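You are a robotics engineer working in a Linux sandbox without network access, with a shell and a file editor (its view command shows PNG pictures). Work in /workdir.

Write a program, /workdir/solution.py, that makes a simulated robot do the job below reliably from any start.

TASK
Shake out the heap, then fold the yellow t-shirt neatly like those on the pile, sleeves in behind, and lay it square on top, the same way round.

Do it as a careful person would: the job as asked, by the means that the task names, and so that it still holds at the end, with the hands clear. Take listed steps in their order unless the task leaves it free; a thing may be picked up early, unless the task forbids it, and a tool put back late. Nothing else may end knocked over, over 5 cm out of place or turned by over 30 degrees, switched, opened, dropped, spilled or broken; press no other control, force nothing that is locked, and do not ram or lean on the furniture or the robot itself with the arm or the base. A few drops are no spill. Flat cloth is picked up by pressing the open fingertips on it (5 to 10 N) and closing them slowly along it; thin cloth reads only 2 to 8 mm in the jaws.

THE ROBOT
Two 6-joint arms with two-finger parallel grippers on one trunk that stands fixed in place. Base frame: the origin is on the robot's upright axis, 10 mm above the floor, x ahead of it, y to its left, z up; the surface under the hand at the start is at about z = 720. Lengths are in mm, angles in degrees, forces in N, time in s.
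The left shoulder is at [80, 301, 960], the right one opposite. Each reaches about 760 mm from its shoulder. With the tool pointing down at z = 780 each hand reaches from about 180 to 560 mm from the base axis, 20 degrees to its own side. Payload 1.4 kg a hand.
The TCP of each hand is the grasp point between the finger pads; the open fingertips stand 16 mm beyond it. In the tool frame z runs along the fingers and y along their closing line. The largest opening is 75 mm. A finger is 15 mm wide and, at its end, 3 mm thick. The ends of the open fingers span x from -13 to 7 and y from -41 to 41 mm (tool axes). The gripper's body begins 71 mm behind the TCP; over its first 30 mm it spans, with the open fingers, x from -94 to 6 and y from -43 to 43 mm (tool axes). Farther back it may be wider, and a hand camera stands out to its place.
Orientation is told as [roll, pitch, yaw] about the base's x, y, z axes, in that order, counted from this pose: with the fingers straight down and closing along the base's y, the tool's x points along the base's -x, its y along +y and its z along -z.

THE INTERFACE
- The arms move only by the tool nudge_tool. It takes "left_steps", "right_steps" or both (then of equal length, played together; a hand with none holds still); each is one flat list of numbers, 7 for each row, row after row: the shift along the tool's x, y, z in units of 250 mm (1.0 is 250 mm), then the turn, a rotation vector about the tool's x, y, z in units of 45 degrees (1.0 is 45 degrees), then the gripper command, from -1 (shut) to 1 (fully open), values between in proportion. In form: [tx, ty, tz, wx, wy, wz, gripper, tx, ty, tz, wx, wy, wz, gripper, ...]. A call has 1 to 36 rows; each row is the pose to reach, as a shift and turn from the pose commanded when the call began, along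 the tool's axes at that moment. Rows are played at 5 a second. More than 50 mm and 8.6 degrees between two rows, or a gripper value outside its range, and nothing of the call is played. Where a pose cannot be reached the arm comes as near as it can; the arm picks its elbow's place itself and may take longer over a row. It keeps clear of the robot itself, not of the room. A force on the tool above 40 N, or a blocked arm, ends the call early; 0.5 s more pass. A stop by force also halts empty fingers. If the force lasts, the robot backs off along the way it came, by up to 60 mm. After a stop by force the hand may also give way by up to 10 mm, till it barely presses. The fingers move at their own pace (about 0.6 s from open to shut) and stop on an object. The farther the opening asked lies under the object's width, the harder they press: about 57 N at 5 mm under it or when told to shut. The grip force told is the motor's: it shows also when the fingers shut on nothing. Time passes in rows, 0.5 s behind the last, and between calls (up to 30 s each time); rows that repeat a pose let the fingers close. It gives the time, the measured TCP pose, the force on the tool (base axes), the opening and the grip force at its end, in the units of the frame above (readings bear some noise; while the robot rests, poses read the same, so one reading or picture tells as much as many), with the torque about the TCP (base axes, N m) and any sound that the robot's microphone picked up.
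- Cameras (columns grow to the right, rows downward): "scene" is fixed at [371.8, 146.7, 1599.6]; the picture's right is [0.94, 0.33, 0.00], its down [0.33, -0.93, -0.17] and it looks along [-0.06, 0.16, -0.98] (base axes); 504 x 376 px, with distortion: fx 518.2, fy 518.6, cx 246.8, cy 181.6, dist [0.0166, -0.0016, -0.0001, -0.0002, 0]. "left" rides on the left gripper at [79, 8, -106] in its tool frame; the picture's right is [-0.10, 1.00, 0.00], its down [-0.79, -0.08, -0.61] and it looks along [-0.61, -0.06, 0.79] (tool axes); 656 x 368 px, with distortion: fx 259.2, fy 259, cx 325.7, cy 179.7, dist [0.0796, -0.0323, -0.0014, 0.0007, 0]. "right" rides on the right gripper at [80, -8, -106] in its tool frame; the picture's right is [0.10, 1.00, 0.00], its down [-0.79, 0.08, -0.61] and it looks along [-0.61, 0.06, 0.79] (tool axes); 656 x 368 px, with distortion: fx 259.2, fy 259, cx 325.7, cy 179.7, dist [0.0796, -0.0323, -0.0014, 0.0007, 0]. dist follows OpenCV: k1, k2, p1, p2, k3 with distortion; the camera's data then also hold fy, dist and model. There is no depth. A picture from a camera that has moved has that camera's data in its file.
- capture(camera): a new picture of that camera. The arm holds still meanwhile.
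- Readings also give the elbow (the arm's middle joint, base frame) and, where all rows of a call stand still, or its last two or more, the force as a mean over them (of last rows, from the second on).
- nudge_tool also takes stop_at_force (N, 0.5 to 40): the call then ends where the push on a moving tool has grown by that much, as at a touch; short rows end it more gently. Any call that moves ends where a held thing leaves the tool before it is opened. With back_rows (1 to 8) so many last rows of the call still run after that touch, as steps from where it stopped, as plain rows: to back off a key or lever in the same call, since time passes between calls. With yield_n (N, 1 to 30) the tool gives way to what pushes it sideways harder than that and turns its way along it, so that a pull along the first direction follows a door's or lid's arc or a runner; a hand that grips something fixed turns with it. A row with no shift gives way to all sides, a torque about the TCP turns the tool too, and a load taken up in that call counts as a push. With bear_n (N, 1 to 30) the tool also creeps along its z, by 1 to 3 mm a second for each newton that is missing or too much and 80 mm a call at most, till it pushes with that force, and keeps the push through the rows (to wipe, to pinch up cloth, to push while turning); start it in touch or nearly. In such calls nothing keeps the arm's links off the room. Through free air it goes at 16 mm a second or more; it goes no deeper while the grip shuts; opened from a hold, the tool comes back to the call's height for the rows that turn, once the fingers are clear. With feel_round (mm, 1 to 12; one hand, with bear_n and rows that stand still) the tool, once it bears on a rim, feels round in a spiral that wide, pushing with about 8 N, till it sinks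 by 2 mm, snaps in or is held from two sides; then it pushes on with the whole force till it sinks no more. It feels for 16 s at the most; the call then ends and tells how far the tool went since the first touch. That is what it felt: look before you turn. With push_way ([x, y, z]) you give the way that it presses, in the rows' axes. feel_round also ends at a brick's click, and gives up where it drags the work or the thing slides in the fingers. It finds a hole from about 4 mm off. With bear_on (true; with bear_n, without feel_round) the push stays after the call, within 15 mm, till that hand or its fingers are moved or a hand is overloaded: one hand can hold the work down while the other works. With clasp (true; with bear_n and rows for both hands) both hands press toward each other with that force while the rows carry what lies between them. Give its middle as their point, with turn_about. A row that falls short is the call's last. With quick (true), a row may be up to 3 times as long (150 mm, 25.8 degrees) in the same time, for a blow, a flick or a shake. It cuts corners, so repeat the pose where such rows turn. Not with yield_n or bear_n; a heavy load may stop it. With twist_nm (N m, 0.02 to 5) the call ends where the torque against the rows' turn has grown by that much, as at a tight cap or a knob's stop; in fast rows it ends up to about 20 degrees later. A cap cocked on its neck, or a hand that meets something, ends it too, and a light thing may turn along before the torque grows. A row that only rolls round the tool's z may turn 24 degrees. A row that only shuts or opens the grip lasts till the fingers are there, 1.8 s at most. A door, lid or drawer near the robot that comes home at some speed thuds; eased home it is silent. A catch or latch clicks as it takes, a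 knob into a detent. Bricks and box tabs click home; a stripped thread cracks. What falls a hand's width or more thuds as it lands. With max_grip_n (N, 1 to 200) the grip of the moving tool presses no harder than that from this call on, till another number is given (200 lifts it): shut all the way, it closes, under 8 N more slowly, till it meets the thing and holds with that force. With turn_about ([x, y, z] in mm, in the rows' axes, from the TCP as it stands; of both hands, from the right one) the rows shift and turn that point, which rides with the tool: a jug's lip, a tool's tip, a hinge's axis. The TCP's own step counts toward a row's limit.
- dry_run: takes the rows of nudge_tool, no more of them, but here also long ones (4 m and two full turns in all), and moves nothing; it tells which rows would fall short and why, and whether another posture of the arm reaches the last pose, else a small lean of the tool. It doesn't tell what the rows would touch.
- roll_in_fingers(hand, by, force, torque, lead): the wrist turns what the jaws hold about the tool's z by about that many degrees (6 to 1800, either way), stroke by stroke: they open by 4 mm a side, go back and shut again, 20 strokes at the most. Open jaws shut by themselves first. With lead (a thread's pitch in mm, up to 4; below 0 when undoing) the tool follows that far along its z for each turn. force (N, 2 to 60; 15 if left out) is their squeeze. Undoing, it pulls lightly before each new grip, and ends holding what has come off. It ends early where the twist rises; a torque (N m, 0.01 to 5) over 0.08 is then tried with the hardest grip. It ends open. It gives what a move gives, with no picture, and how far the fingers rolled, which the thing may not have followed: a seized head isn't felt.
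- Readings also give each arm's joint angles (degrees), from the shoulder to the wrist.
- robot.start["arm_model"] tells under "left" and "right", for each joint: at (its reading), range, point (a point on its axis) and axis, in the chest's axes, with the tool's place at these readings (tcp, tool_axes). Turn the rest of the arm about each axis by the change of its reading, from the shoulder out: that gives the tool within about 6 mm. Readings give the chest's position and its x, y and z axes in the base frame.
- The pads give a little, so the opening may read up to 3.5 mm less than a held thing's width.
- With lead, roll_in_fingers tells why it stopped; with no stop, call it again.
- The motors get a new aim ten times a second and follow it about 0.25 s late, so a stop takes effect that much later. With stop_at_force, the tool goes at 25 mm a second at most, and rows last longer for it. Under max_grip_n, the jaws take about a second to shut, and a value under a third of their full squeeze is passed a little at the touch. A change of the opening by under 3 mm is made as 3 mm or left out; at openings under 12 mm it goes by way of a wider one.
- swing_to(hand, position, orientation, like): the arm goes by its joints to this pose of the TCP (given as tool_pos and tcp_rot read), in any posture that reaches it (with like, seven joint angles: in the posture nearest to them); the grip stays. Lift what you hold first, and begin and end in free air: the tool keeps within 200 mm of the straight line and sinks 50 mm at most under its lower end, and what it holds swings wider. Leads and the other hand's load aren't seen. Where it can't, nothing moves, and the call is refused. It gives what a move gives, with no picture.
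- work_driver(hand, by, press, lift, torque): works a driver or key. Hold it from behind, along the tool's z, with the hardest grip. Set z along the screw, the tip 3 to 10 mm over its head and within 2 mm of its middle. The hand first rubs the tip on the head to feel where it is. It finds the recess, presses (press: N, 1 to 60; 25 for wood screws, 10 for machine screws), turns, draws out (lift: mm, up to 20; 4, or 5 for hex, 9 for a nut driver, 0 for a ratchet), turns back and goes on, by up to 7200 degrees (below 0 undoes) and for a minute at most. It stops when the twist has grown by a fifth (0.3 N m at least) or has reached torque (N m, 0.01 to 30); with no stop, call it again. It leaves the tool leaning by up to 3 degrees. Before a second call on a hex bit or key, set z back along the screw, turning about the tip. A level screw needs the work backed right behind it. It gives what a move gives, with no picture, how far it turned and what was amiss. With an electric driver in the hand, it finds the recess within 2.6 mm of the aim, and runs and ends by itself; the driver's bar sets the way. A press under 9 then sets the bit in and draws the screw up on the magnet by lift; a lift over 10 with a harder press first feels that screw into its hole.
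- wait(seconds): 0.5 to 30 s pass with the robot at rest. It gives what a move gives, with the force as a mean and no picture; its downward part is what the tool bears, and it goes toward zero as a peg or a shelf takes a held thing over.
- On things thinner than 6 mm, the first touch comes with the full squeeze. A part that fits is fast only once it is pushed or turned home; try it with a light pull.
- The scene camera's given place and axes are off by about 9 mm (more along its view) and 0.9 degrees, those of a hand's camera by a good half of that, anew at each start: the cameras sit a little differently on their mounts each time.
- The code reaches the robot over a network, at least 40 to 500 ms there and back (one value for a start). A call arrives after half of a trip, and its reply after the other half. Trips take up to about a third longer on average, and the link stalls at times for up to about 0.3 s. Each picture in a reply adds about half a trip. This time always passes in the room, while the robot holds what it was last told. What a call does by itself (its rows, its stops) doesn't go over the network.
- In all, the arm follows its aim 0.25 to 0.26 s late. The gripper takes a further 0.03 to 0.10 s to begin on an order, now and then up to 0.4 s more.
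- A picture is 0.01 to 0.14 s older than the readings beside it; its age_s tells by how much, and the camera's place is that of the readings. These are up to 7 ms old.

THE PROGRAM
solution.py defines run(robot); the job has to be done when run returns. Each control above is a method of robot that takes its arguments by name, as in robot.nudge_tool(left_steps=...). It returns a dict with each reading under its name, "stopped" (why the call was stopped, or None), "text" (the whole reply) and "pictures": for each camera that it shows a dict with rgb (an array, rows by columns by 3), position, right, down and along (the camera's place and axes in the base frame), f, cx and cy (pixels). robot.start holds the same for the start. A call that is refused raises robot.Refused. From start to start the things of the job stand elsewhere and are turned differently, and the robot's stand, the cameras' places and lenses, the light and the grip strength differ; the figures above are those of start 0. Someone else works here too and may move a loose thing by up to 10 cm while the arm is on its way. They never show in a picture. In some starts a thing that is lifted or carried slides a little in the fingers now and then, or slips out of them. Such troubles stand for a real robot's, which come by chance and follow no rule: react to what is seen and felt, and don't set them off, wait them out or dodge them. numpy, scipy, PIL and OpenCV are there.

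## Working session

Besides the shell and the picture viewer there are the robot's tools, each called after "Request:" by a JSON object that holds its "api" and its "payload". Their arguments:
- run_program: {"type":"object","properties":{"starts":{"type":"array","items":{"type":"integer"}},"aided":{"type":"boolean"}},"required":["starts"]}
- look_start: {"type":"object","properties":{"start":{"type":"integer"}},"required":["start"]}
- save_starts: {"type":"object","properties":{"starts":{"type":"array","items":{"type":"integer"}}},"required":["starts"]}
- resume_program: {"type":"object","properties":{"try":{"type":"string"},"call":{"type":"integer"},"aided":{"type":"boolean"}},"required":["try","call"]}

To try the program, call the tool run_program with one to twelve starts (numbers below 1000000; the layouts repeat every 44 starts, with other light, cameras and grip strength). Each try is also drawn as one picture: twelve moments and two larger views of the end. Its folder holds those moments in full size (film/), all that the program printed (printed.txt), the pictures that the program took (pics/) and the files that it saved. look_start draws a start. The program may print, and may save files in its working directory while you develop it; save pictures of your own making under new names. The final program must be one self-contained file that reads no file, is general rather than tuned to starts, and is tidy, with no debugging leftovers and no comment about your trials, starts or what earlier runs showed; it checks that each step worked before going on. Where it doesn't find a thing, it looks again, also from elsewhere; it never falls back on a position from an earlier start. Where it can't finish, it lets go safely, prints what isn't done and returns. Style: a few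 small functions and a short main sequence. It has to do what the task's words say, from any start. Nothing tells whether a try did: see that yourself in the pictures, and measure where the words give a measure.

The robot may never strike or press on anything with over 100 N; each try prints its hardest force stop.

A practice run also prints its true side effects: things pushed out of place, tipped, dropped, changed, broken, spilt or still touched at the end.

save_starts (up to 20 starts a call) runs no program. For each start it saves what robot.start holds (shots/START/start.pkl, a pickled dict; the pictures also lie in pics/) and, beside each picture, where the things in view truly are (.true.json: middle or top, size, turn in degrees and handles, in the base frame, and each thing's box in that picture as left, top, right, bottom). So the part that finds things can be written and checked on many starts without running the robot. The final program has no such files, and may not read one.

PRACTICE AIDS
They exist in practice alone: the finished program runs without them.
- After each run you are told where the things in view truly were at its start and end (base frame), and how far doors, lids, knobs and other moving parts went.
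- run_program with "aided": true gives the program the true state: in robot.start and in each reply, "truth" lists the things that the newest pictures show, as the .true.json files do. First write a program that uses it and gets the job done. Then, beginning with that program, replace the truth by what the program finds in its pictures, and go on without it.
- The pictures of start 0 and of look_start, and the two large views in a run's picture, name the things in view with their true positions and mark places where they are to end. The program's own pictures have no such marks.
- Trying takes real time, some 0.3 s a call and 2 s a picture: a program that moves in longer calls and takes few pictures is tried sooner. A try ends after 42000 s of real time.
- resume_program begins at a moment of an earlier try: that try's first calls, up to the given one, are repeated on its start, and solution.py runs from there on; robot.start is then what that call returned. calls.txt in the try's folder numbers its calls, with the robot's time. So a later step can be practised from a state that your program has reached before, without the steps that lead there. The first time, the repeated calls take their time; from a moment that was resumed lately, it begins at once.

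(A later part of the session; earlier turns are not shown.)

Request:
{"api": "run_program", "payload": {"starts": [0,4,5,6,8,9,12,13,14,15,18,19], "aided": true}}

```text
start 0: the program ran to its end; ended at 395 s after 263 calls; force stops 0; side effects: gift tee is still touched; picture: runs/084_start0/film.png
truly, at the start (base frame, mm): yellow t-shirt middle [441.0, 305.0, 752.0], its own corners (two of the hem, then the upper outer ends) [[438.0, 384.0, 722.0], [445.0, 312.0, 722.0], [341.0, 258.0, 721.0], [519.0, 358.0, 721.0]], the middle of its top edge [416.0, 222.0, 725.0], 20% lying open; folded yellow t-shirt middle [356.0, -78.0, 752.0], turned -105.0 degrees; folded yellow t-shirt middle [366.0, -79.0, 730.0], turned -108.0 degrees
truly, at the end (base frame, mm): yellow t-shirt middle [245.0, 296.0, 754.0], its own corners (two of the hem, then the upper outer ends) [[378.0, 313.0, 737.0], [381.0, 297.0, 745.0], [260.0, 249.0, 738.0], [281.0, 358.0, 734.0]], the middle of its top edge [238.0, 274.0, 839.0], 29% lying open; folded yellow t-shirt middle [356.0, -78.0, 752.0], turned -105.0 degrees; folded yellow t-shirt middle [366.0, -79.0, 730.0], turned -108.0 degrees
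CRASH

start 4: the program ran to its end; ended at 586 s after 305 calls; force stops 0; side effects: none; picture: runs/084_start4/film.png
truly, at the start (base frame, mm): yellow t-shirt middle [438.0, 285.0, 759.0], its own corners (two of the hem, then the upper outer ends) [[433.0, 364.0, 729.0], [442.0, 292.0, 729.0], [340.0, 235.0, 728.0], [514.0, 340.0, 728.0]], the middle of its top edge [416.0, 201.0, 732.0], 20% lying open; folded yellow t-shirt middle [342.0, -133.0, 758.0], turned -87.0 degrees; folded yellow t-shirt middle [353.0, -128.0, 737.0], turned -90.0 degrees
truly, at the end (base frame, mm): yellow t-shirt middle [328.0, -129.0, 788.0], its own corners (two of the hem, then the upper outer ends) [[354.0, -40.0, 792.0], [374.0, -207.0, 789.0], [334.0, -157.0, 785.0], [360.0, -145.0, 782.0]], the middle of its top edge [426.0, -129.0, 770.0], 26% lying open; folded yellow t-shirt middle [342.0, -133.0, 758.0], turned -87.0 degrees; folded yellow t-shirt middle [353.0, -128.0, 737.0], turned -90.0 degrees

start 5: the program ran to its end; ended at 447 s after 319 calls; force stops 0; side effects: none; picture: runs/084_start5/film.png
truly, at the start (base frame, mm): yellow t-shirt middle [407.0, 230.0, 769.0], its own corners (two of the hem, then the upper outer ends) [[403.0, 309.0, 739.0], [412.0, 237.0, 739.0], [309.0, 182.0, 739.0], [484.0, 285.0, 739.0]], the middle of its top edge [384.0, 147.0, 743.0], 20% lying open; folded yellow t-shirt middle [347.0, -103.0, 769.0], turned -89.0 degrees; folded yellow t-shirt middle [357.0, -99.0, 748.0], turned -91.0 degrees
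truly, at the end (base frame, mm): yellow t-shirt middle [330.0, -94.0, 795.0], its own corners (two of the hem, then the upper outer ends) [[416.0, -58.0, 785.0], [395.0, -106.0, 788.0], [309.0, -156.0, 801.0], [308.0, -71.0, 787.0]], the middle of its top edge [441.0, -79.0, 781.0], 29% lying open; folded yellow t-shirt middle [347.0, -103.0, 769.0], turned -89.0 degrees

start 6: the program ran to its end; ended at 425 s after 273 calls; force stops 0; side effects: gift tee is still touched; picture: runs/084_start6/film.png
truly, at the start (base frame, mm): yellow t-shirt middle [460.0, 333.0, 769.0], its own corners (two of the hem, then the upper outer ends) [[453.0, 412.0, 739.0], [464.0, 340.0, 739.0], [363.0, 282.0, 738.0], [535.0, 390.0, 738.0]], the middle of its top edge [439.0, 249.0, 742.0], 20% lying open; folded yellow t-shirt middle [385.0, -64.0, 769.0], turned -95.0 degrees; folded yellow t-shirt middle [395.0, -67.0, 747.0], turned -97.0 degrees
truly, at the end (base frame, mm): yellow t-shirt middle [432.0, 303.0, 746.0], its own corners (two of the hem, then the upper outer ends) [[644.0, 263.0, 749.0], [622.0, 246.0, 765.0], [333.0, 355.0, 759.0], [313.0, 270.0, 749.0]], the middle of its top edge [243.0, 324.0, 739.0], 44% lying open; folded yellow t-shirt middle [395.0, -67.0, 747.0], turned -97.0 degrees; folded yellow t-shirt middle [385.0, -64.0, 769.0], turned -95.0 degrees
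CRASH

start 8: the program ran to its end; ended at 390 s after 282 calls; force stops 0; side effects: gift tee is still touched; picture: runs/084_start8/film.png
truly, at the start (base frame, mm): yellow t-shirt middle [431.0, 269.0, 753.0], its own corners (two of the hem, then the upper outer ends) [[432.0, 349.0, 723.0], [436.0, 276.0, 722.0], [330.0, 226.0, 722.0], [512.0, 319.0, 722.0]], the middle of its top edge [404.0, 187.0, 726.0], 20% lying open; folded yellow t-shirt middle [322.0, -106.0, 752.0], turned -67.0 degrees; folded yellow t-shirt middle [329.0, -102.0, 731.0], turned -69.0 degrees
truly, at the end (base frame, mm): yellow t-shirt middle [251.0, 292.0, 761.0], its own corners (two of the hem, then the upper outer ends) [[387.0, 306.0, 749.0], [393.0, 297.0, 747.0], [285.0, 230.0, 742.0], [158.0, 363.0, 734.0]], the middle of its top edge [220.0, 284.0, 861.0], 30% lying open; folded yellow t-shirt middle [322.0, -106.0, 752.0], turned -67.0 degrees; folded yellow t-shirt middle [329.0, -102.0, 731.0], turned -69.0 degrees
CRASH

start 9: the program ran to its end; ended at 451 s after 285 calls; force stops 0; side effects: gift tee is still touched; picture: runs/084_start9/film.png
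truly, at the start (base frame, mm): yellow t-shirt middle [476.0, 313.0, 764.0], its own corners (two of the hem, then the upper outer ends) [[478.0, 234.0, 733.0], [472.0, 306.0, 733.0], [576.0, 358.0, 733.0], [397.0, 261.0, 733.0]], the middle of its top edge [502.0, 396.0, 737.0], 20% lying open; folded yellow t-shirt middle [403.0, -84.0, 763.0], turned -103.0 degrees; folded yellow t-shirt middle [413.0, -87.0, 742.0], turned -106.0 degrees
truly, at the end (base frame, mm): yellow t-shirt middle [273.0, 284.0, 765.0], its own corners (two of the hem, then the upper outer ends) [[416.0, 293.0, 748.0], [425.0, 281.0, 751.0], [290.0, 232.0, 741.0], [277.0, 357.0, 757.0]], the middle of its top edge [246.0, 275.0, 851.0], 30% lying open; folded yellow t-shirt middle [403.0, -84.0, 763.0], turned -103.0 degrees; folded yellow t-shirt middle [413.0, -87.0, 742.0], turned -106.0 degrees
CRASH

start 12: the program ran to its end; ended at 310 s after 201 calls; force stops 0; side effects: gift tee is still touched; picture: runs/084_start12/film.png
truly, at the start (base frame, mm): yellow t-shirt middle [444.0, 323.0, 752.0], its own corners (two of the hem, then the upper outer ends) [[447.0, 244.0, 722.0], [439.0, 316.0, 722.0], [542.0, 372.0, 722.0], [366.0, 270.0, 722.0]], the middle of its top edge [467.0, 407.0, 725.0], 20% lying open; folded yellow t-shirt middle [362.0, 49.0, 752.0], turned -116.0 degrees; folded yellow t-shirt middle [371.0, 53.0, 730.0], turned -119.0 degrees
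truly, at the end (base frame, mm): yellow t-shirt middle [325.0, 293.0, 752.0], its own corners (two of the hem, then the upper outer ends) [[291.0, 259.0, 850.0], [278.0, 298.0, 852.0], [374.0, 301.0, 760.0], [404.0, 347.0, 728.0]], the middle of its top edge [495.0, 320.0, 723.0], 38% lying open; folded yellow t-shirt middle [362.0, 49.0, 752.0], turned -116.0 degrees; folded yellow t-shirt middle [371.0, 53.0, 730.0], turned -119.0 degrees
CRASH

start 13: the program ran to its end; ended at 310 s after 215 calls; force stops 0; side effects: gift tee is still touched; picture: runs/084_start13/film.png
truly, at the start (base frame, mm): yellow t-shirt middle [456.0, 337.0, 760.0], its own corners (two of the hem, then the upper outer ends) [[460.0, 258.0, 730.0], [451.0, 330.0, 730.0], [554.0, 386.0, 730.0], [379.0, 283.0, 730.0]], the middle of its top edge [479.0, 421.0, 734.0], 20% lying open; folded yellow t-shirt middle [386.0, 31.0, 760.0], turned -104.0 degrees; folded yellow t-shirt middle [396.0, 30.0, 739.0], turned -107.0 degrees
truly, at the end (base frame, mm): yellow t-shirt middle [325.0, 291.0, 756.0], its own corners (two of the hem, then the upper outer ends) [[284.0, 262.0, 819.0], [270.0, 303.0, 841.0], [396.0, 279.0, 748.0], [416.0, 333.0, 737.0]], the middle of its top edge [494.0, 328.0, 730.0], 38% lying open; folded yellow t-shirt middle [386.0, 31.0, 760.0], turned -104.0 degrees; folded yellow t-shirt middle [396.0, 30.0, 739.0], turned -107.0 degrees
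CRASH

start 14: the program ran to its end; ended at 418 s after 275 calls; force stops 0; side effects: none; picture: runs/084_start14/film.png
truly, at the start (base frame, mm): yellow t-shirt middle [369.0, 302.0, 754.0], its own corners (two of the hem, then the upper outer ends) [[376.0, 223.0, 724.0], [365.0, 295.0, 723.0], [466.0, 354.0, 723.0], [294.0, 245.0, 723.0]], the middle of its top edge [389.0, 387.0, 727.0], 20% lying open; folded yellow t-shirt middle [344.0, -106.0, 753.0], turned -87.0 degrees; folded yellow t-shirt middle [354.0, -102.0, 732.0], turned -90.0 degrees
truly, at the end (base frame, mm): yellow t-shirt middle [333.0, -102.0, 778.0], its own corners (two of the hem, then the upper outer ends) [[371.0, -24.0, 782.0], [383.0, -163.0, 778.0], [378.0, -105.0, 769.0], [385.0, -97.0, 780.0]], the middle of its top edge [439.0, -97.0, 765.0], 30% lying open; folded yellow t-shirt middle [344.0, -106.0, 753.0], turned -87.0 degrees

start 15: the program ran to its end; ended at 345 s after 230 calls; force stops 1, the hardest at 40 N; side effects: gift tee is still touched; picture: runs/084_start15/film.png
truly, at the start (base frame, mm): yellow t-shirt middle [413.0, 278.0, 755.0], its own corners (two of the hem, then the upper outer ends) [[410.0, 357.0, 725.0], [418.0, 284.0, 725.0], [314.0, 230.0, 724.0], [491.0, 331.0, 724.0]], the middle of its top edge [389.0, 194.0, 728.0], 20% lying open; folded yellow t-shirt middle [303.0, -72.0, 755.0], turned -107.0 degrees; folded yellow t-shirt middle [313.0, -71.0, 733.0], turned -110.0 degrees
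truly, at the end (base frame, mm): yellow t-shirt middle [480.0, 287.0, 732.0], its own corners (two of the hem, then the upper outer ends) [[262.0, 267.0, 734.0], [268.0, 287.0, 737.0], [558.0, 258.0, 742.0], [577.0, 333.0, 739.0]], the middle of its top edge [676.0, 296.0, 725.0], 47% lying open; folded yellow t-shirt middle [313.0, -71.0, 733.0], turned -110.0 degrees; folded yellow t-shirt middle [303.0, -72.0, 755.0], turned -107.0 degrees
CRASH

start 18: the program ran to its end; ended at 296 s after 216 calls; force stops 0; side effects: gift tee is still touched; picture: runs/084_start18/film.png
truly, at the start (base frame, mm): yellow t-shirt middle [384.0, 325.0, 766.0], its own corners (two of the hem, then the upper outer ends) [[394.0, 247.0, 736.0], [380.0, 318.0, 735.0], [478.0, 381.0, 735.0], [311.0, 265.0, 735.0]], the middle of its top edge [400.0, 410.0, 739.0], 20% lying open; folded yellow t-shirt middle [350.0, 23.0, 765.0], turned -109.0 degrees; folded yellow t-shirt middle [358.0, 28.0, 744.0], turned -112.0 degrees; laundry basket middle [659.0, -27.0, 777.0], turned -86.0 degrees
truly, at the end (base frame, mm): yellow t-shirt middle [325.0, 291.0, 760.0], its own corners (two of the hem, then the upper outer ends) [[295.0, 275.0, 796.0], [261.0, 308.0, 849.0], [391.0, 271.0, 753.0], [404.0, 333.0, 750.0]], the middle of its top edge [492.0, 318.0, 736.0], 36% lying open; folded yellow t-shirt middle [350.0, 23.0, 765.0], turned -109.0 degrees; folded yellow t-shirt middle [358.0, 28.0, 744.0], turned -112.0 degrees
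CRASH

start 19: the program ran to its end; ended at 491 s after 284 calls; force stops 0; side effects: none; picture: runs/084_start19/film.png
truly, at the start (base frame, mm): yellow t-shirt middle [468.0, 332.0, 754.0], its own corners (two of the hem, then the upper outer ends) [[472.0, 253.0, 724.0], [464.0, 325.0, 724.0], [567.0, 381.0, 723.0], [391.0, 278.0, 723.0]], the middle of its top edge [492.0, 416.0, 727.0], 20% lying open; folded yellow t-shirt middle [382.0, -12.0, 753.0], turned -74.0 degrees; folded yellow t-shirt middle [391.0, -1.0, 732.0], turned -76.0 degrees
truly, at the end (base frame, mm): yellow t-shirt middle [362.0, 13.0, 779.0], its own corners (two of the hem, then the upper outer ends) [[389.0, 97.0, 766.0], [370.0, 94.0, 764.0], [371.0, -95.0, 774.0], [334.0, 85.0, 775.0]], the middle of its top edge [467.0, 34.0, 765.0], 31% lying open
```

```bash
cd /workdir && cat src/a_geometry.py src/b_vision.py src/c_rig.py
```

```text
"""Shake out a heaped t-shirt, fold it with the sleeves behind and lay it on the pile."""
from contextlib import suppress
from itertools import product

import cv2
import numpy as np
from scipy import ndimage
from scipy.optimize import least_squares
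from scipy.spatial.transform import Rotation

LEFT, RIGHT = HANDS = ("left", "right")
ARM_BASE = {LEFT: np.array([60.0, 300.0]), RIGHT: np.array([60.0, -300.0])}
SHOULDER_OUT, SHOULDER_Z, UPPER_ARM, FOREARM, WRIST_LINK = 20.0, 960.0, 264.0, 252.2, 74.0
JOINT_MIN = np.array([-130, -80, 19, -70, -80, -113])
JOINT_MAX = np.array([130, 110, 156, 98, 80, 113])
TIP = np.array([-3.0, 0.0, 16.0])  # fingertips from the TCP, tool axes
WRIST = np.array([-41.0, 0.0, -182.3])  # wrist from the fingertips
LENS = np.array([82.0, 0.0, -122.0])  # hand camera from the fingertips
MOTOR = np.array([-72.0, 0.0, -110.0])  # the far end of the gripper's body
TRUNK = np.array([197, 520, 895])  # camera and motor have to stay beyond one of these
DOWN = np.diag([-1.0, 1.0, -1.0])
OPEN = 75.0
FINGER_HALF = 10.0
EVASIONS = np.array(sorted(product(range(-30, 31, 3), range(-50, 61)), key=lambda e: np.hypot(*e)))  # of yaw and lean
JOINT_STIFFNESS = np.array([80e3, 80e3, 40e3])  # shoulder, elbow, wrist: N mm per radian
# How far off the readings may be: the six joints, the arm's base, the camera's turn and its shift.
LIKELY_ERROR = np.array([0.3, 0.6, 0.5, 3, 3, 3, 12, 12, 4, 0.4, 0.4, 0.4, 5, 5, 6])
JOINTS, BASE, LENS_TURN, LENS_SHIFT = slice(0, 6), slice(6, 9), slice(9, 12), slice(12, 15)
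PARK = {LEFT: dict(at=(230, 640), h=220, yaw=60, lean=10), RIGHT: dict(at=(290, -480), h=240, yaw=0, lean=10)}
READY = {LEFT: dict(at=(400, 420), h=200, yaw=10, lean=10, roll=0, spin=0),
         RIGHT: dict(at=(240, 40), h=200, yaw=62, lean=15, roll=0, spin=0)}
WORK_MIDDLE = np.array([440.0, 380.0])
HANDOVER = np.array([320.0, 205.0])  # where both hands can pick up cloth
# Half the outline of the spread shirt: along it from the hem, and across from its middle line.
HALF_SHIRT = np.array([(0, 157), (242, 157), (237, 198), (315, 235), (388, 133), (425, 57), (412, 0)], float)
HALF_STRIP = np.array([(0, 66), (410, 84), (425, 57), (412, 0)], float)  # the same once that side is folded in
SHIRT_LENGTH = HALF_SHIRT[:, 0].max()
CUFF_SPAN = 2 * HALF_SHIRT[:, 1].max() - 10
CREEP = 9.0  # the side folds are made so far to the left, as they roll back when the packet is turned over
BALANCE = -10.0  # where the packet is held, from its middle toward the collar
BITE = 28.0  # how far inside an edge the jaws meet


class Failed(Exception):
    """A step did not work."""


def persist(tries, step, *args):
    """Repeat a step until it works, but only so often."""
    for _ in range(tries - 1):
        try:
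            return step(*args)
        except Failed as failure:
            print("trying again:", failure)
    return step(*args)


# ---------------------------------------------------------------- geometry

def heading(degrees):
    return np.array([np.cos(np.radians(degrees)), np.sin(np.radians(degrees))])


def bearing(vector):
    return float(np.degrees(np.arctan2(vector[1], vector[0])))


def wrap(degrees):
    return (degrees + 180) % 360 - 180


def length(vector):
    return np.linalg.norm(vector, axis=-1)


def tool_axes(yaw, lean, roll=0.0, spin=0.0):
    """Fingers down and turned by yaw; their tips then point ahead by lean and to the left by roll, and spin."""
    angles = np.stack(np.broadcast_arrays(yaw, -np.asarray(lean), roll), -1)
    spun = Rotation.from_euler("z", spin, degrees=True).as_matrix()
    return Rotation.from_euler("ZYX", angles, degrees=True).as_matrix() @ spun @ DOWN


def joints_for(hand, tip, axes):
    """The arm's joint angles for a pose of the fingertips."""
    wrist = tip + axes @ WRIST
    away = wrist[..., :2] - ARM_BASE[hand]
    swing = np.arctan2(away[..., 1], away[..., 0])
    cos, sin = np.cos(swing)[..., None], np.sin(swing)[..., None]
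    out = cos * axes[..., 0, :] + sin * axes[..., 1, :]
    across = cos * axes[..., 1, :] - sin * axes[..., 0, :]
    pitch = np.arctan2(out[..., 2], -axes[..., 2, 2])
    r = length(away) - SHOULDER_OUT - WRIST_LINK * np.sin(pitch)
    z = wrist[..., 2] - SHOULDER_Z + WRIST_LINK * np.cos(pitch)
    elbow = np.arccos(np.clip((r * r + z * z - UPPER_ARM ** 2 - FOREARM ** 2) / (2 * UPPER_ARM * FOREARM), -1, 1))
    shoulder = np.arctan2(r, z) - np.arctan2(FOREARM * np.sin(elbow), UPPER_ARM + FOREARM * np.cos(elbow))
    return np.degrees(np.stack([swing, shoulder, elbow, np.pi - pitch - shoulder - elbow,
                                np.arcsin(np.clip(across[..., 2], -1, 1)),
                                np.arctan2(-across[..., 0], across[..., 1])], -1))


def pose_for(hand, joints):
    """The pose of the fingertips at these joint angles."""
    swing, shoulder, elbow, nod, tilt, spin = joints
    pitch = 180 - shoulder - elbow - nod
    z, r = UPPER_ARM * heading(shoulder) + FOREARM * heading(shoulder + elbow) + WRIST_LINK * heading(180 - pitch)
    axes = tool_axes(swing, pitch, tilt, spin)
    wrist = np.append(ARM_BASE[hand] + (SHOULDER_OUT + r) * heading(swing), SHOULDER_Z + z)
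    return wrist - axes @ WRIST, axes


def steps_between(hand, start, end, step, turn):
    """In how many even steps the joints get from start to end, if the tool may only move and turn so far in each."""
    for count in range(1, 200):
        tips, axes = map(np.array, zip(*[pose_for(hand, joints[:6]) for joints in np.linspace(start, end, count + 1)]))
        turns = Rotation.from_matrix(axes[1:] @ axes[:-1].transpose(0, 2, 1)).magnitude()
        if length(np.diff(tips - axes @ TIP, axis=0)).max() < step and turns.max() < np.radians(turn):
            break
    return count


def within_range(joints):
    return ((joints > JOINT_MIN) & (joints < JOINT_MAX)).all(-1)


# ---------------------------------------------------------------- pictures

def project(picture, place, axes, points):
    """Pixels of points, for a camera at that place with those axes; far outside where out of view."""
    local = (points - place) @ axes
    depth = np.maximum(local[..., 2], 1e-3)
    x, y = local[..., 0] / depth, local[..., 1] / depth
    k1, k2, p1, p2, k3 = picture["dist"]
    r = np.minimum(x * x + y * y, 2.6)
    scale = 1 + k1 * r + k2 * r * r + k3 * r ** 3
    x, y = np.clip(x, -3, 3), np.clip(y, -3, 3)
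    return np.stack([picture["f"] * (x * scale + 2 * p1 * x * y + p2 * (r + 2 * x * x)) + picture["cx"],
                     picture["fy"] * (y * scale + 2 * p2 * x * y + p1 * (r + 2 * y * y)) + picture["cy"]], -1)


def clear_of_gripper(picture, tip, axes):
    """Which pixels of a hand camera its own open gripper leaves free."""
    finger = np.array([(-13, 33, 6), (15, 33, 6), (15, 46, 6), (-13, 46, 6),
                       (15, 30, -66), (15, 68, -66), (-60, 30, -76), (-60, 90, -76)])
    body = np.array([(x, y, -84) for x in (16, -90) for y in (-66, 66)])
    free = np.ones(picture["rgb"].shape[:2], np.uint8)
    for part in (finger, finger * [1, -1, 1], body):
        pixels = project(picture, picture["place"], picture["axes"], tip + part @ axes.T)
        cv2.fillConvexPoly(free, cv2.convexHull(pixels.astype(np.int32)), 0)
    return free


class TopView:
    """A level plane as seen from above, pieced together from pictures."""

    def __init__(self, pictures, z, low=(120, -480), high=(920, 920), cell=2.0):
        self.low, self.cell = np.array(low, float), cell
        self.xy = np.stack(np.meshgrid(*[np.arange(a, b, cell) for a, b in zip(low, high)], indexing="ij"), -1)
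        points = np.dstack([self.xy, np.full(self.xy.shape[:2], z)])
        self.rgb = np.zeros(points.shape, np.float32)
        slant = np.full(points.shape[:2], np.inf)
        for picture in pictures:
            pixels = project(picture, picture["place"], picture["axes"], points).astype(np.float32)
            own = length(self.xy - picture["place"][:2]) / (picture["place"][2] - z)
            better = (cv2.remap(picture["free"], pixels, None, cv2.INTER_NEAREST) > 0) & (own < np.minimum(slant, 1.6))
            self.rgb[better] = cv2.remap(picture["rgb"], pixels, None, cv2.INTER_LINEAR,
                                         borderMode=cv2.BORDER_REPLICATE)[better]
            slant[better] = own[better]
        self.seen = np.isfinite(slant)
        red, green, blue = cv2.split(cv2.GaussianBlur(self.rgb, (0, 0), 1.5 / cell))
        yellow = (np.minimum(red, green) - blue > 0.26 * (red + 12)) & (green - blue > 0.5 * (red - blue))
        self.cloth = ndimage.binary_opening(ndimage.binary_fill_holes(yellow & self.seen), iterations=2)

    def garments(self, ignore=None):
        """The yellow patches, largest first, leaving out what a box covers."""
        labels, count = ndimage.label(self.cloth & ~ignore.covers(self.xy, 25) if ignore else self.cloth)
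        patches = [labels == k for k in range(1, count + 1)]
        return sorted((p for p in patches if p.sum() * self.cell ** 2 > 8000), key=np.sum, reverse=True)

    def inks(self, patch):
        """Maps of the share of browner, of paler and of dark dull marks among a patch's plain cloth."""
        red, green, blue = cv2.split(cv2.GaussianBlur(self.rgb, (0, 0), 1 / self.cell) + 8)
        hue, light = [value / np.median(value[patch]) for value in (green / red, green)]
        pallor = blue / green - np.median((blue / green)[patch])
        inner = ndimage.binary_erosion(ndimage.binary_closing(patch, iterations=10), iterations=2)
        return [cv2.GaussianBlur(np.float32(marks & inner), (0, 0), 12 / self.cell)
                for marks in (hue < 0.9, pallor > 0.25, (hue < 0.98) & (pallor > 0.1) & (light < 0.6))]

    def printed(self, patch):
        """Where a patch has the most of both browner and paler marks, and their share there."""
        share = np.minimum(*self.inks(patch)[:2])
        return self.xy[np.unravel_index(share.argmax(), share.shape)], share.max()


class Box:
    """A rectangle on the table: u runs along it from its middle, v to the left."""

    def __init__(self, middle, direction, size=(0, 0), top=0):
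        self.middle, self.direction, self.size, self.top = np.asarray(middle, float), direction, np.asarray(size, float), top
        self.axes = np.array([heading(direction), heading(direction + 90)])

    def at(self, u, v):
        return self.middle + u * self.axes[0] + v * self.axes[1]

    def local(self, points):
        return (points - self.middle) @ self.axes.T

    def covers(self, points, margin=0):
        return (abs(self.local(points)) < self.size / 2 + margin).all(-1)


class Garment:
    """A yellow patch in a top view."""

    def __init__(self, view, patch):
        self.view, self.patch = view, patch
        self.points = view.xy[patch]
        self.area = patch.sum() * view.cell ** 2
        contour = max(cv2.findContours(patch.astype(np.uint8), cv2.RETR_EXTERNAL, cv2.CHAIN_APPROX_NONE)[0], key=len)
        self.outline = view.xy[contour[:, 0, 1], contour[:, 0, 0]]
        self.depth = ndimage.distance_transform_edt(patch)[patch] * view.cell
        self.mark, share = view.printed(patch)
        self.face_up = share > 0.12 or view.inks(patch)[2].max() > 0.1

    def farthest(self, direction, inside=0, among=True):
        """The point farthest in a direction among those that lie so far inside the outline."""
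        points = self.points[(self.depth >= inside) & among]
        if not len(points):
            raise Failed("there is no cloth where it should be")
        return points[np.argmax(points @ heading(direction))]

    def box(self, roughly):
        """The rectangle whose sides follow the outline best, pointing roughly in this direction."""
        def misfit(x):
            return (abs(Box(x[:2], x[2]).local(self.outline)) - x[3:] / 2).max(-1)

        turns = roughly + np.arange(-45, 46, 3)
        spans = [np.ptp(Box((0, 0), turn).local(self.outline), axis=0) for turn in turns]
        best = np.argmin(np.prod(spans, -1))
        x = least_squares(misfit, [*self.points.mean(0), turns[best], *spans[best]], loss="soft_l1", f_scale=3).x
        return Box(x[:2], x[2], x[3:])

    def fit(self, left_half, right_half, guess, among=True):
        """The place where a shape fits the outline best, and their overlap."""
        shape = np.vstack([left_half, right_half[::-1] * [1, -1]]).astype(np.float32)

        def inside_by(x, points):
            return np.array([cv2.pointPolygonTest(shape, tuple(p), True) for p in Box(x[:2], x[2]).local(points)])

        outline = self.outline[among & (np.arange(len(self.outline)) % 3 == 0)]
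        x = least_squares(inside_by, [*guess.middle, guess.direction], args=(outline,), loss="cauchy", f_scale=6,
                          jac=lambda x, p: np.transpose([inside_by(x + d, p) - inside_by(x - d, p) for d in np.eye(3) / 2])).x
        shared = self.area * np.mean(inside_by(x, self.points[::7]) > 0)
        return Box(x[:2], x[2]), shared / (self.area + cv2.contourArea(shape) - shared)

    def as_spread(self, half_folded=False):
        """Where the hem's middle is if the shirt lies spread, and how well that fits."""
        return self.fit(HALF_SHIRT, HALF_STRIP if half_folded else HALF_SHIRT, Box(self.points.mean(0) - [SHIRT_LENGTH / 2, 0], 0))

# ---------------------------------------------------------------- the robot

class Rig:
    """Both arms and their cameras, with the errors of their readings taken out.

    A hand's state is: at (x, y), h (of its lowest point over the table), yaw, lean, roll, spin, grip (opening) and press (N).
    """

    def __init__(self, robot):
        self.robot, self.reading = robot, robot.start
        self.table = 730.0
        self.error = {hand: np.zeros(len(LIKELY_ERROR)) for hand in HANDS}
        self.state, self.command, self.mount = {hand: dict(grip=OPEN) for hand in HANDS}, {}, {}
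        for hand in HANDS:
            tip, axes = self.read_pose(hand)
            picture = robot.start["pictures"][hand]
            lens = np.stack([picture[k] for k in ("right", "down", "along")], -1)
            self.mount[hand] = axes.T @ (picture["position"] - tip), axes.T @ lens
        self.take_bearings()
        self.read_state()

    def read_pose(self, hand):
        axes = Rotation.from_euler("xyz", self.reading[hand + "_tcp_rot"], degrees=True).as_matrix() @ DOWN
        return self.reading[hand + "_tool_pos"] + axes @ TIP, axes

    def true_pose(self, hand):
        tip, axes = pose_for(hand, joints_for(hand, *self.read_pose(hand)) + self.error[hand][JOINTS])
        return tip + self.error[hand][BASE], axes

    def read_state(self):
        for hand in HANDS:
            tip, axes = self.true_pose(hand)
            yaw, pitch, roll = Rotation.from_matrix(axes @ DOWN).as_euler("ZYX", degrees=True)
            self.state[hand] = dict(at=tip[:2], h=tip[2] - self.table, yaw=yaw, lean=-pitch, roll=roll, spin=0,
                                    grip=self.state[hand]["grip"], press=0)

    def take_bearings(self):
        """Make the poses now read the commanded ones."""
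        for hand in HANDS:
            self.command[hand] = self.read_pose(hand)
            with suppress(self.robot.Refused):
                self.robot.swing_to(hand=hand, position=list(self.reading[hand + "_tool_pos"]),
                                    orientation=list(self.reading[hand + "_tcp_rot"]),
                                    like=list(self.reading[hand + "_joint angles"]))

    def aim(self, hand, state):
        """The joint angles to command for a state, turning and leaning the hand where it must; or None."""
        error, spin = self.error[hand], 0
        tip = np.append(state["at"], self.table + state["h"]) - error[BASE]
        for _ in range(3):
            wrist = (joints_for(hand, tip, tool_axes(state["yaw"], state["lean"], state["roll"], spin)) - error[JOINTS])[5]
            spin += np.clip(state["spin"] - spin, JOINT_MIN[5] + 3 - wrist, JOINT_MAX[5] - 3 - wrist)
        options = tool_axes(state["yaw"] + EVASIONS[:, 0], state["lean"] + EVASIONS[:, 1], state["roll"], spin)
        tips = tip + np.outer(abs(options[:, 2, :2]) @ [FINGER_HALF, state["grip"] / 2], [0, 0, 1])
        joints = joints_for(hand, tips, options) - error[JOINTS]
        usable = within_range(joints)
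        for part in (tips + options @ LENS, tips + options @ MOTOR):
            usable &= (abs(part) > TRUNK).any(-1) & (part[:, 2] > self.table + 38)
        if not usable.any():
            return None
        joints = joints[usable.argmax()]
        links = [SHOULDER_OUT, UPPER_ARM * heading(joints[1])[1], FOREARM * heading(joints[1] + joints[2])[1]]
        levers = length(state["at"] - ARM_BASE[hand]) - np.cumsum(links)
        joints[1:4] += np.degrees(state["press"] * levers / JOINT_STIFFNESS)
        return joints

    def way_to(self, hand, start, goal, count):
        """Evenly spaced joint angles and openings from one state to another: straight if possible."""
        states = [{key: value + (goal[key] - value) * k / count for key, value in start.items()} for k in range(1, count + 1)]
        aims = {k: joints for k, state in enumerate(states, 1) if (joints := self.aim(hand, state)) is not None}
        if count not in aims:
            raise Failed(f"{np.round(goal['at'])} is out of the {hand} hand's reach")
        return [np.append(aims[min(n for n in aims if n >= k)], state["grip"]) for k, state in enumerate(states, 1)]

    def move(self, ways, quick=False, step=None):
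        """Take each hand through its list of waypoints; a waypoint names what changes. Quick moves go by the joints."""
        step, turn = step or (110 if quick else 45), 24 if quick else 8
        state = dict(self.state)
        rows = {hand: [np.append(joints_for(hand, *self.command[hand]), state[hand]["grip"])] for hand in ways}
        for points in zip(*ways.values()):
            goals = {hand: {key: np.asarray(point.get(key, value), float) for key, value in state[hand].items()}
                     for hand, point in zip(ways, points)}
            count = max(point.get("rows", 1) for point in points)
            for hand in () if quick else ways:
                count = max(count, steps_between(hand, rows[hand][-1], *self.way_to(hand, state[hand], goals[hand], 1), step, turn))
            for aims in zip(*[self.way_to(hand, state[hand], goals[hand], count) for hand in ways]):
                parts = max(steps_between(hand, rows[hand][-1], aim, max(step, 48), turn) for hand, aim in zip(ways, aims))
                for hand, aim in zip(ways, aims):
                    rows[hand] += list(np.linspace(rows[hand][-1], aim, parts + 1)[1:])
            state.update(goals)
        self.state = state
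        for first in range(1, len(rows[hand]), 36):
            self.play({hand: [(*pose_for(hand, row[:6]), row[6]) for row in rows[hand][first:first + 36]] for hand in ways}, quick)

    def play(self, rows, quick):
        steps = {}
        for hand, poses in rows.items():
            tip0, axes0 = self.command[hand]
            steps[hand + "_steps"] = [float(value) for tip, axes, grip in poses for value in (
                *axes0.T @ (tip - axes @ TIP - tip0 + axes0 @ TIP) / 250,
                *Rotation.from_matrix(axes0.T @ axes).as_rotvec(degrees=True) / 45,
                np.clip(2 * grip / OPEN - 1, -1, 1))]
            self.command[hand] = poses[-1][:2]
        try:
            self.reading = self.robot.nudge_tool(quick=quick, **steps)
            trouble = self.reading["stopped"] or next((key for key in self.reading if "out of reach" in key), None)
        except self.robot.Refused as refusal:
            trouble = str(refusal)
        if trouble:
            short = max(length(self.read_pose(hand)[0] - self.command[hand][0]) for hand in rows)
            self.take_bearings()
            if self.reading.get("stopped") or short > 20:
                self.read_state()
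                raise Failed(trouble)

    def camera(self, picture, error):
        """The true place and axes of the camera that took a picture."""
        offset, lens = self.mount[picture["hand"]]
        tip, axes = pose_for(picture["hand"], picture["joints"] + error[JOINTS])
        turn = Rotation.from_rotvec(error[LENS_TURN], degrees=True).as_matrix()
        return tip + error[BASE] + axes @ (offset + error[LENS_SHIFT]), axes @ turn @ lens

    def look(self, hand, **where):
        """Take a picture with a hand's camera from a waypoint."""
        self.move({hand: [{"grip": OPEN, "roll": 0, "spin": 0, "press": 0, **where}, {}]}, quick=True)
        return self.picture(hand)

    def picture(self, hand):
        picture = dict(self.robot.capture(camera=hand)["pictures"][hand], hand=hand)
        picture.update(place=picture["position"], axes=np.stack([picture[k] for k in ("right", "down", "along")], -1))
        offset, lens = self.mount[hand]
        axes = picture["axes"] @ lens.T
        tip = picture["place"] - axes @ offset
        picture.update(joints=joints_for(hand, tip, axes), free=clear_of_gripper(picture, tip, axes))
        picture["place"], picture["axes"] = self.camera(picture, self.error[hand])
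        return picture

    def park(self, hand):
        """Raise a hand, upright if it can be, and take it aside."""
        state = dict(self.state[hand], h=max(self.state[hand]["h"], 160), press=0)
        raised = [point for point in (dict(state, roll=0), state) if self.aim(hand, point) is not None]
        self.move({hand: raised[:1] + [dict(PARK[hand], roll=0, spin=0, press=0, grip=OPEN)]}, quick=True)

    def holds(self, hand, least=0.7):
        return self.reading[hand + "_gripper_width"] > least
```

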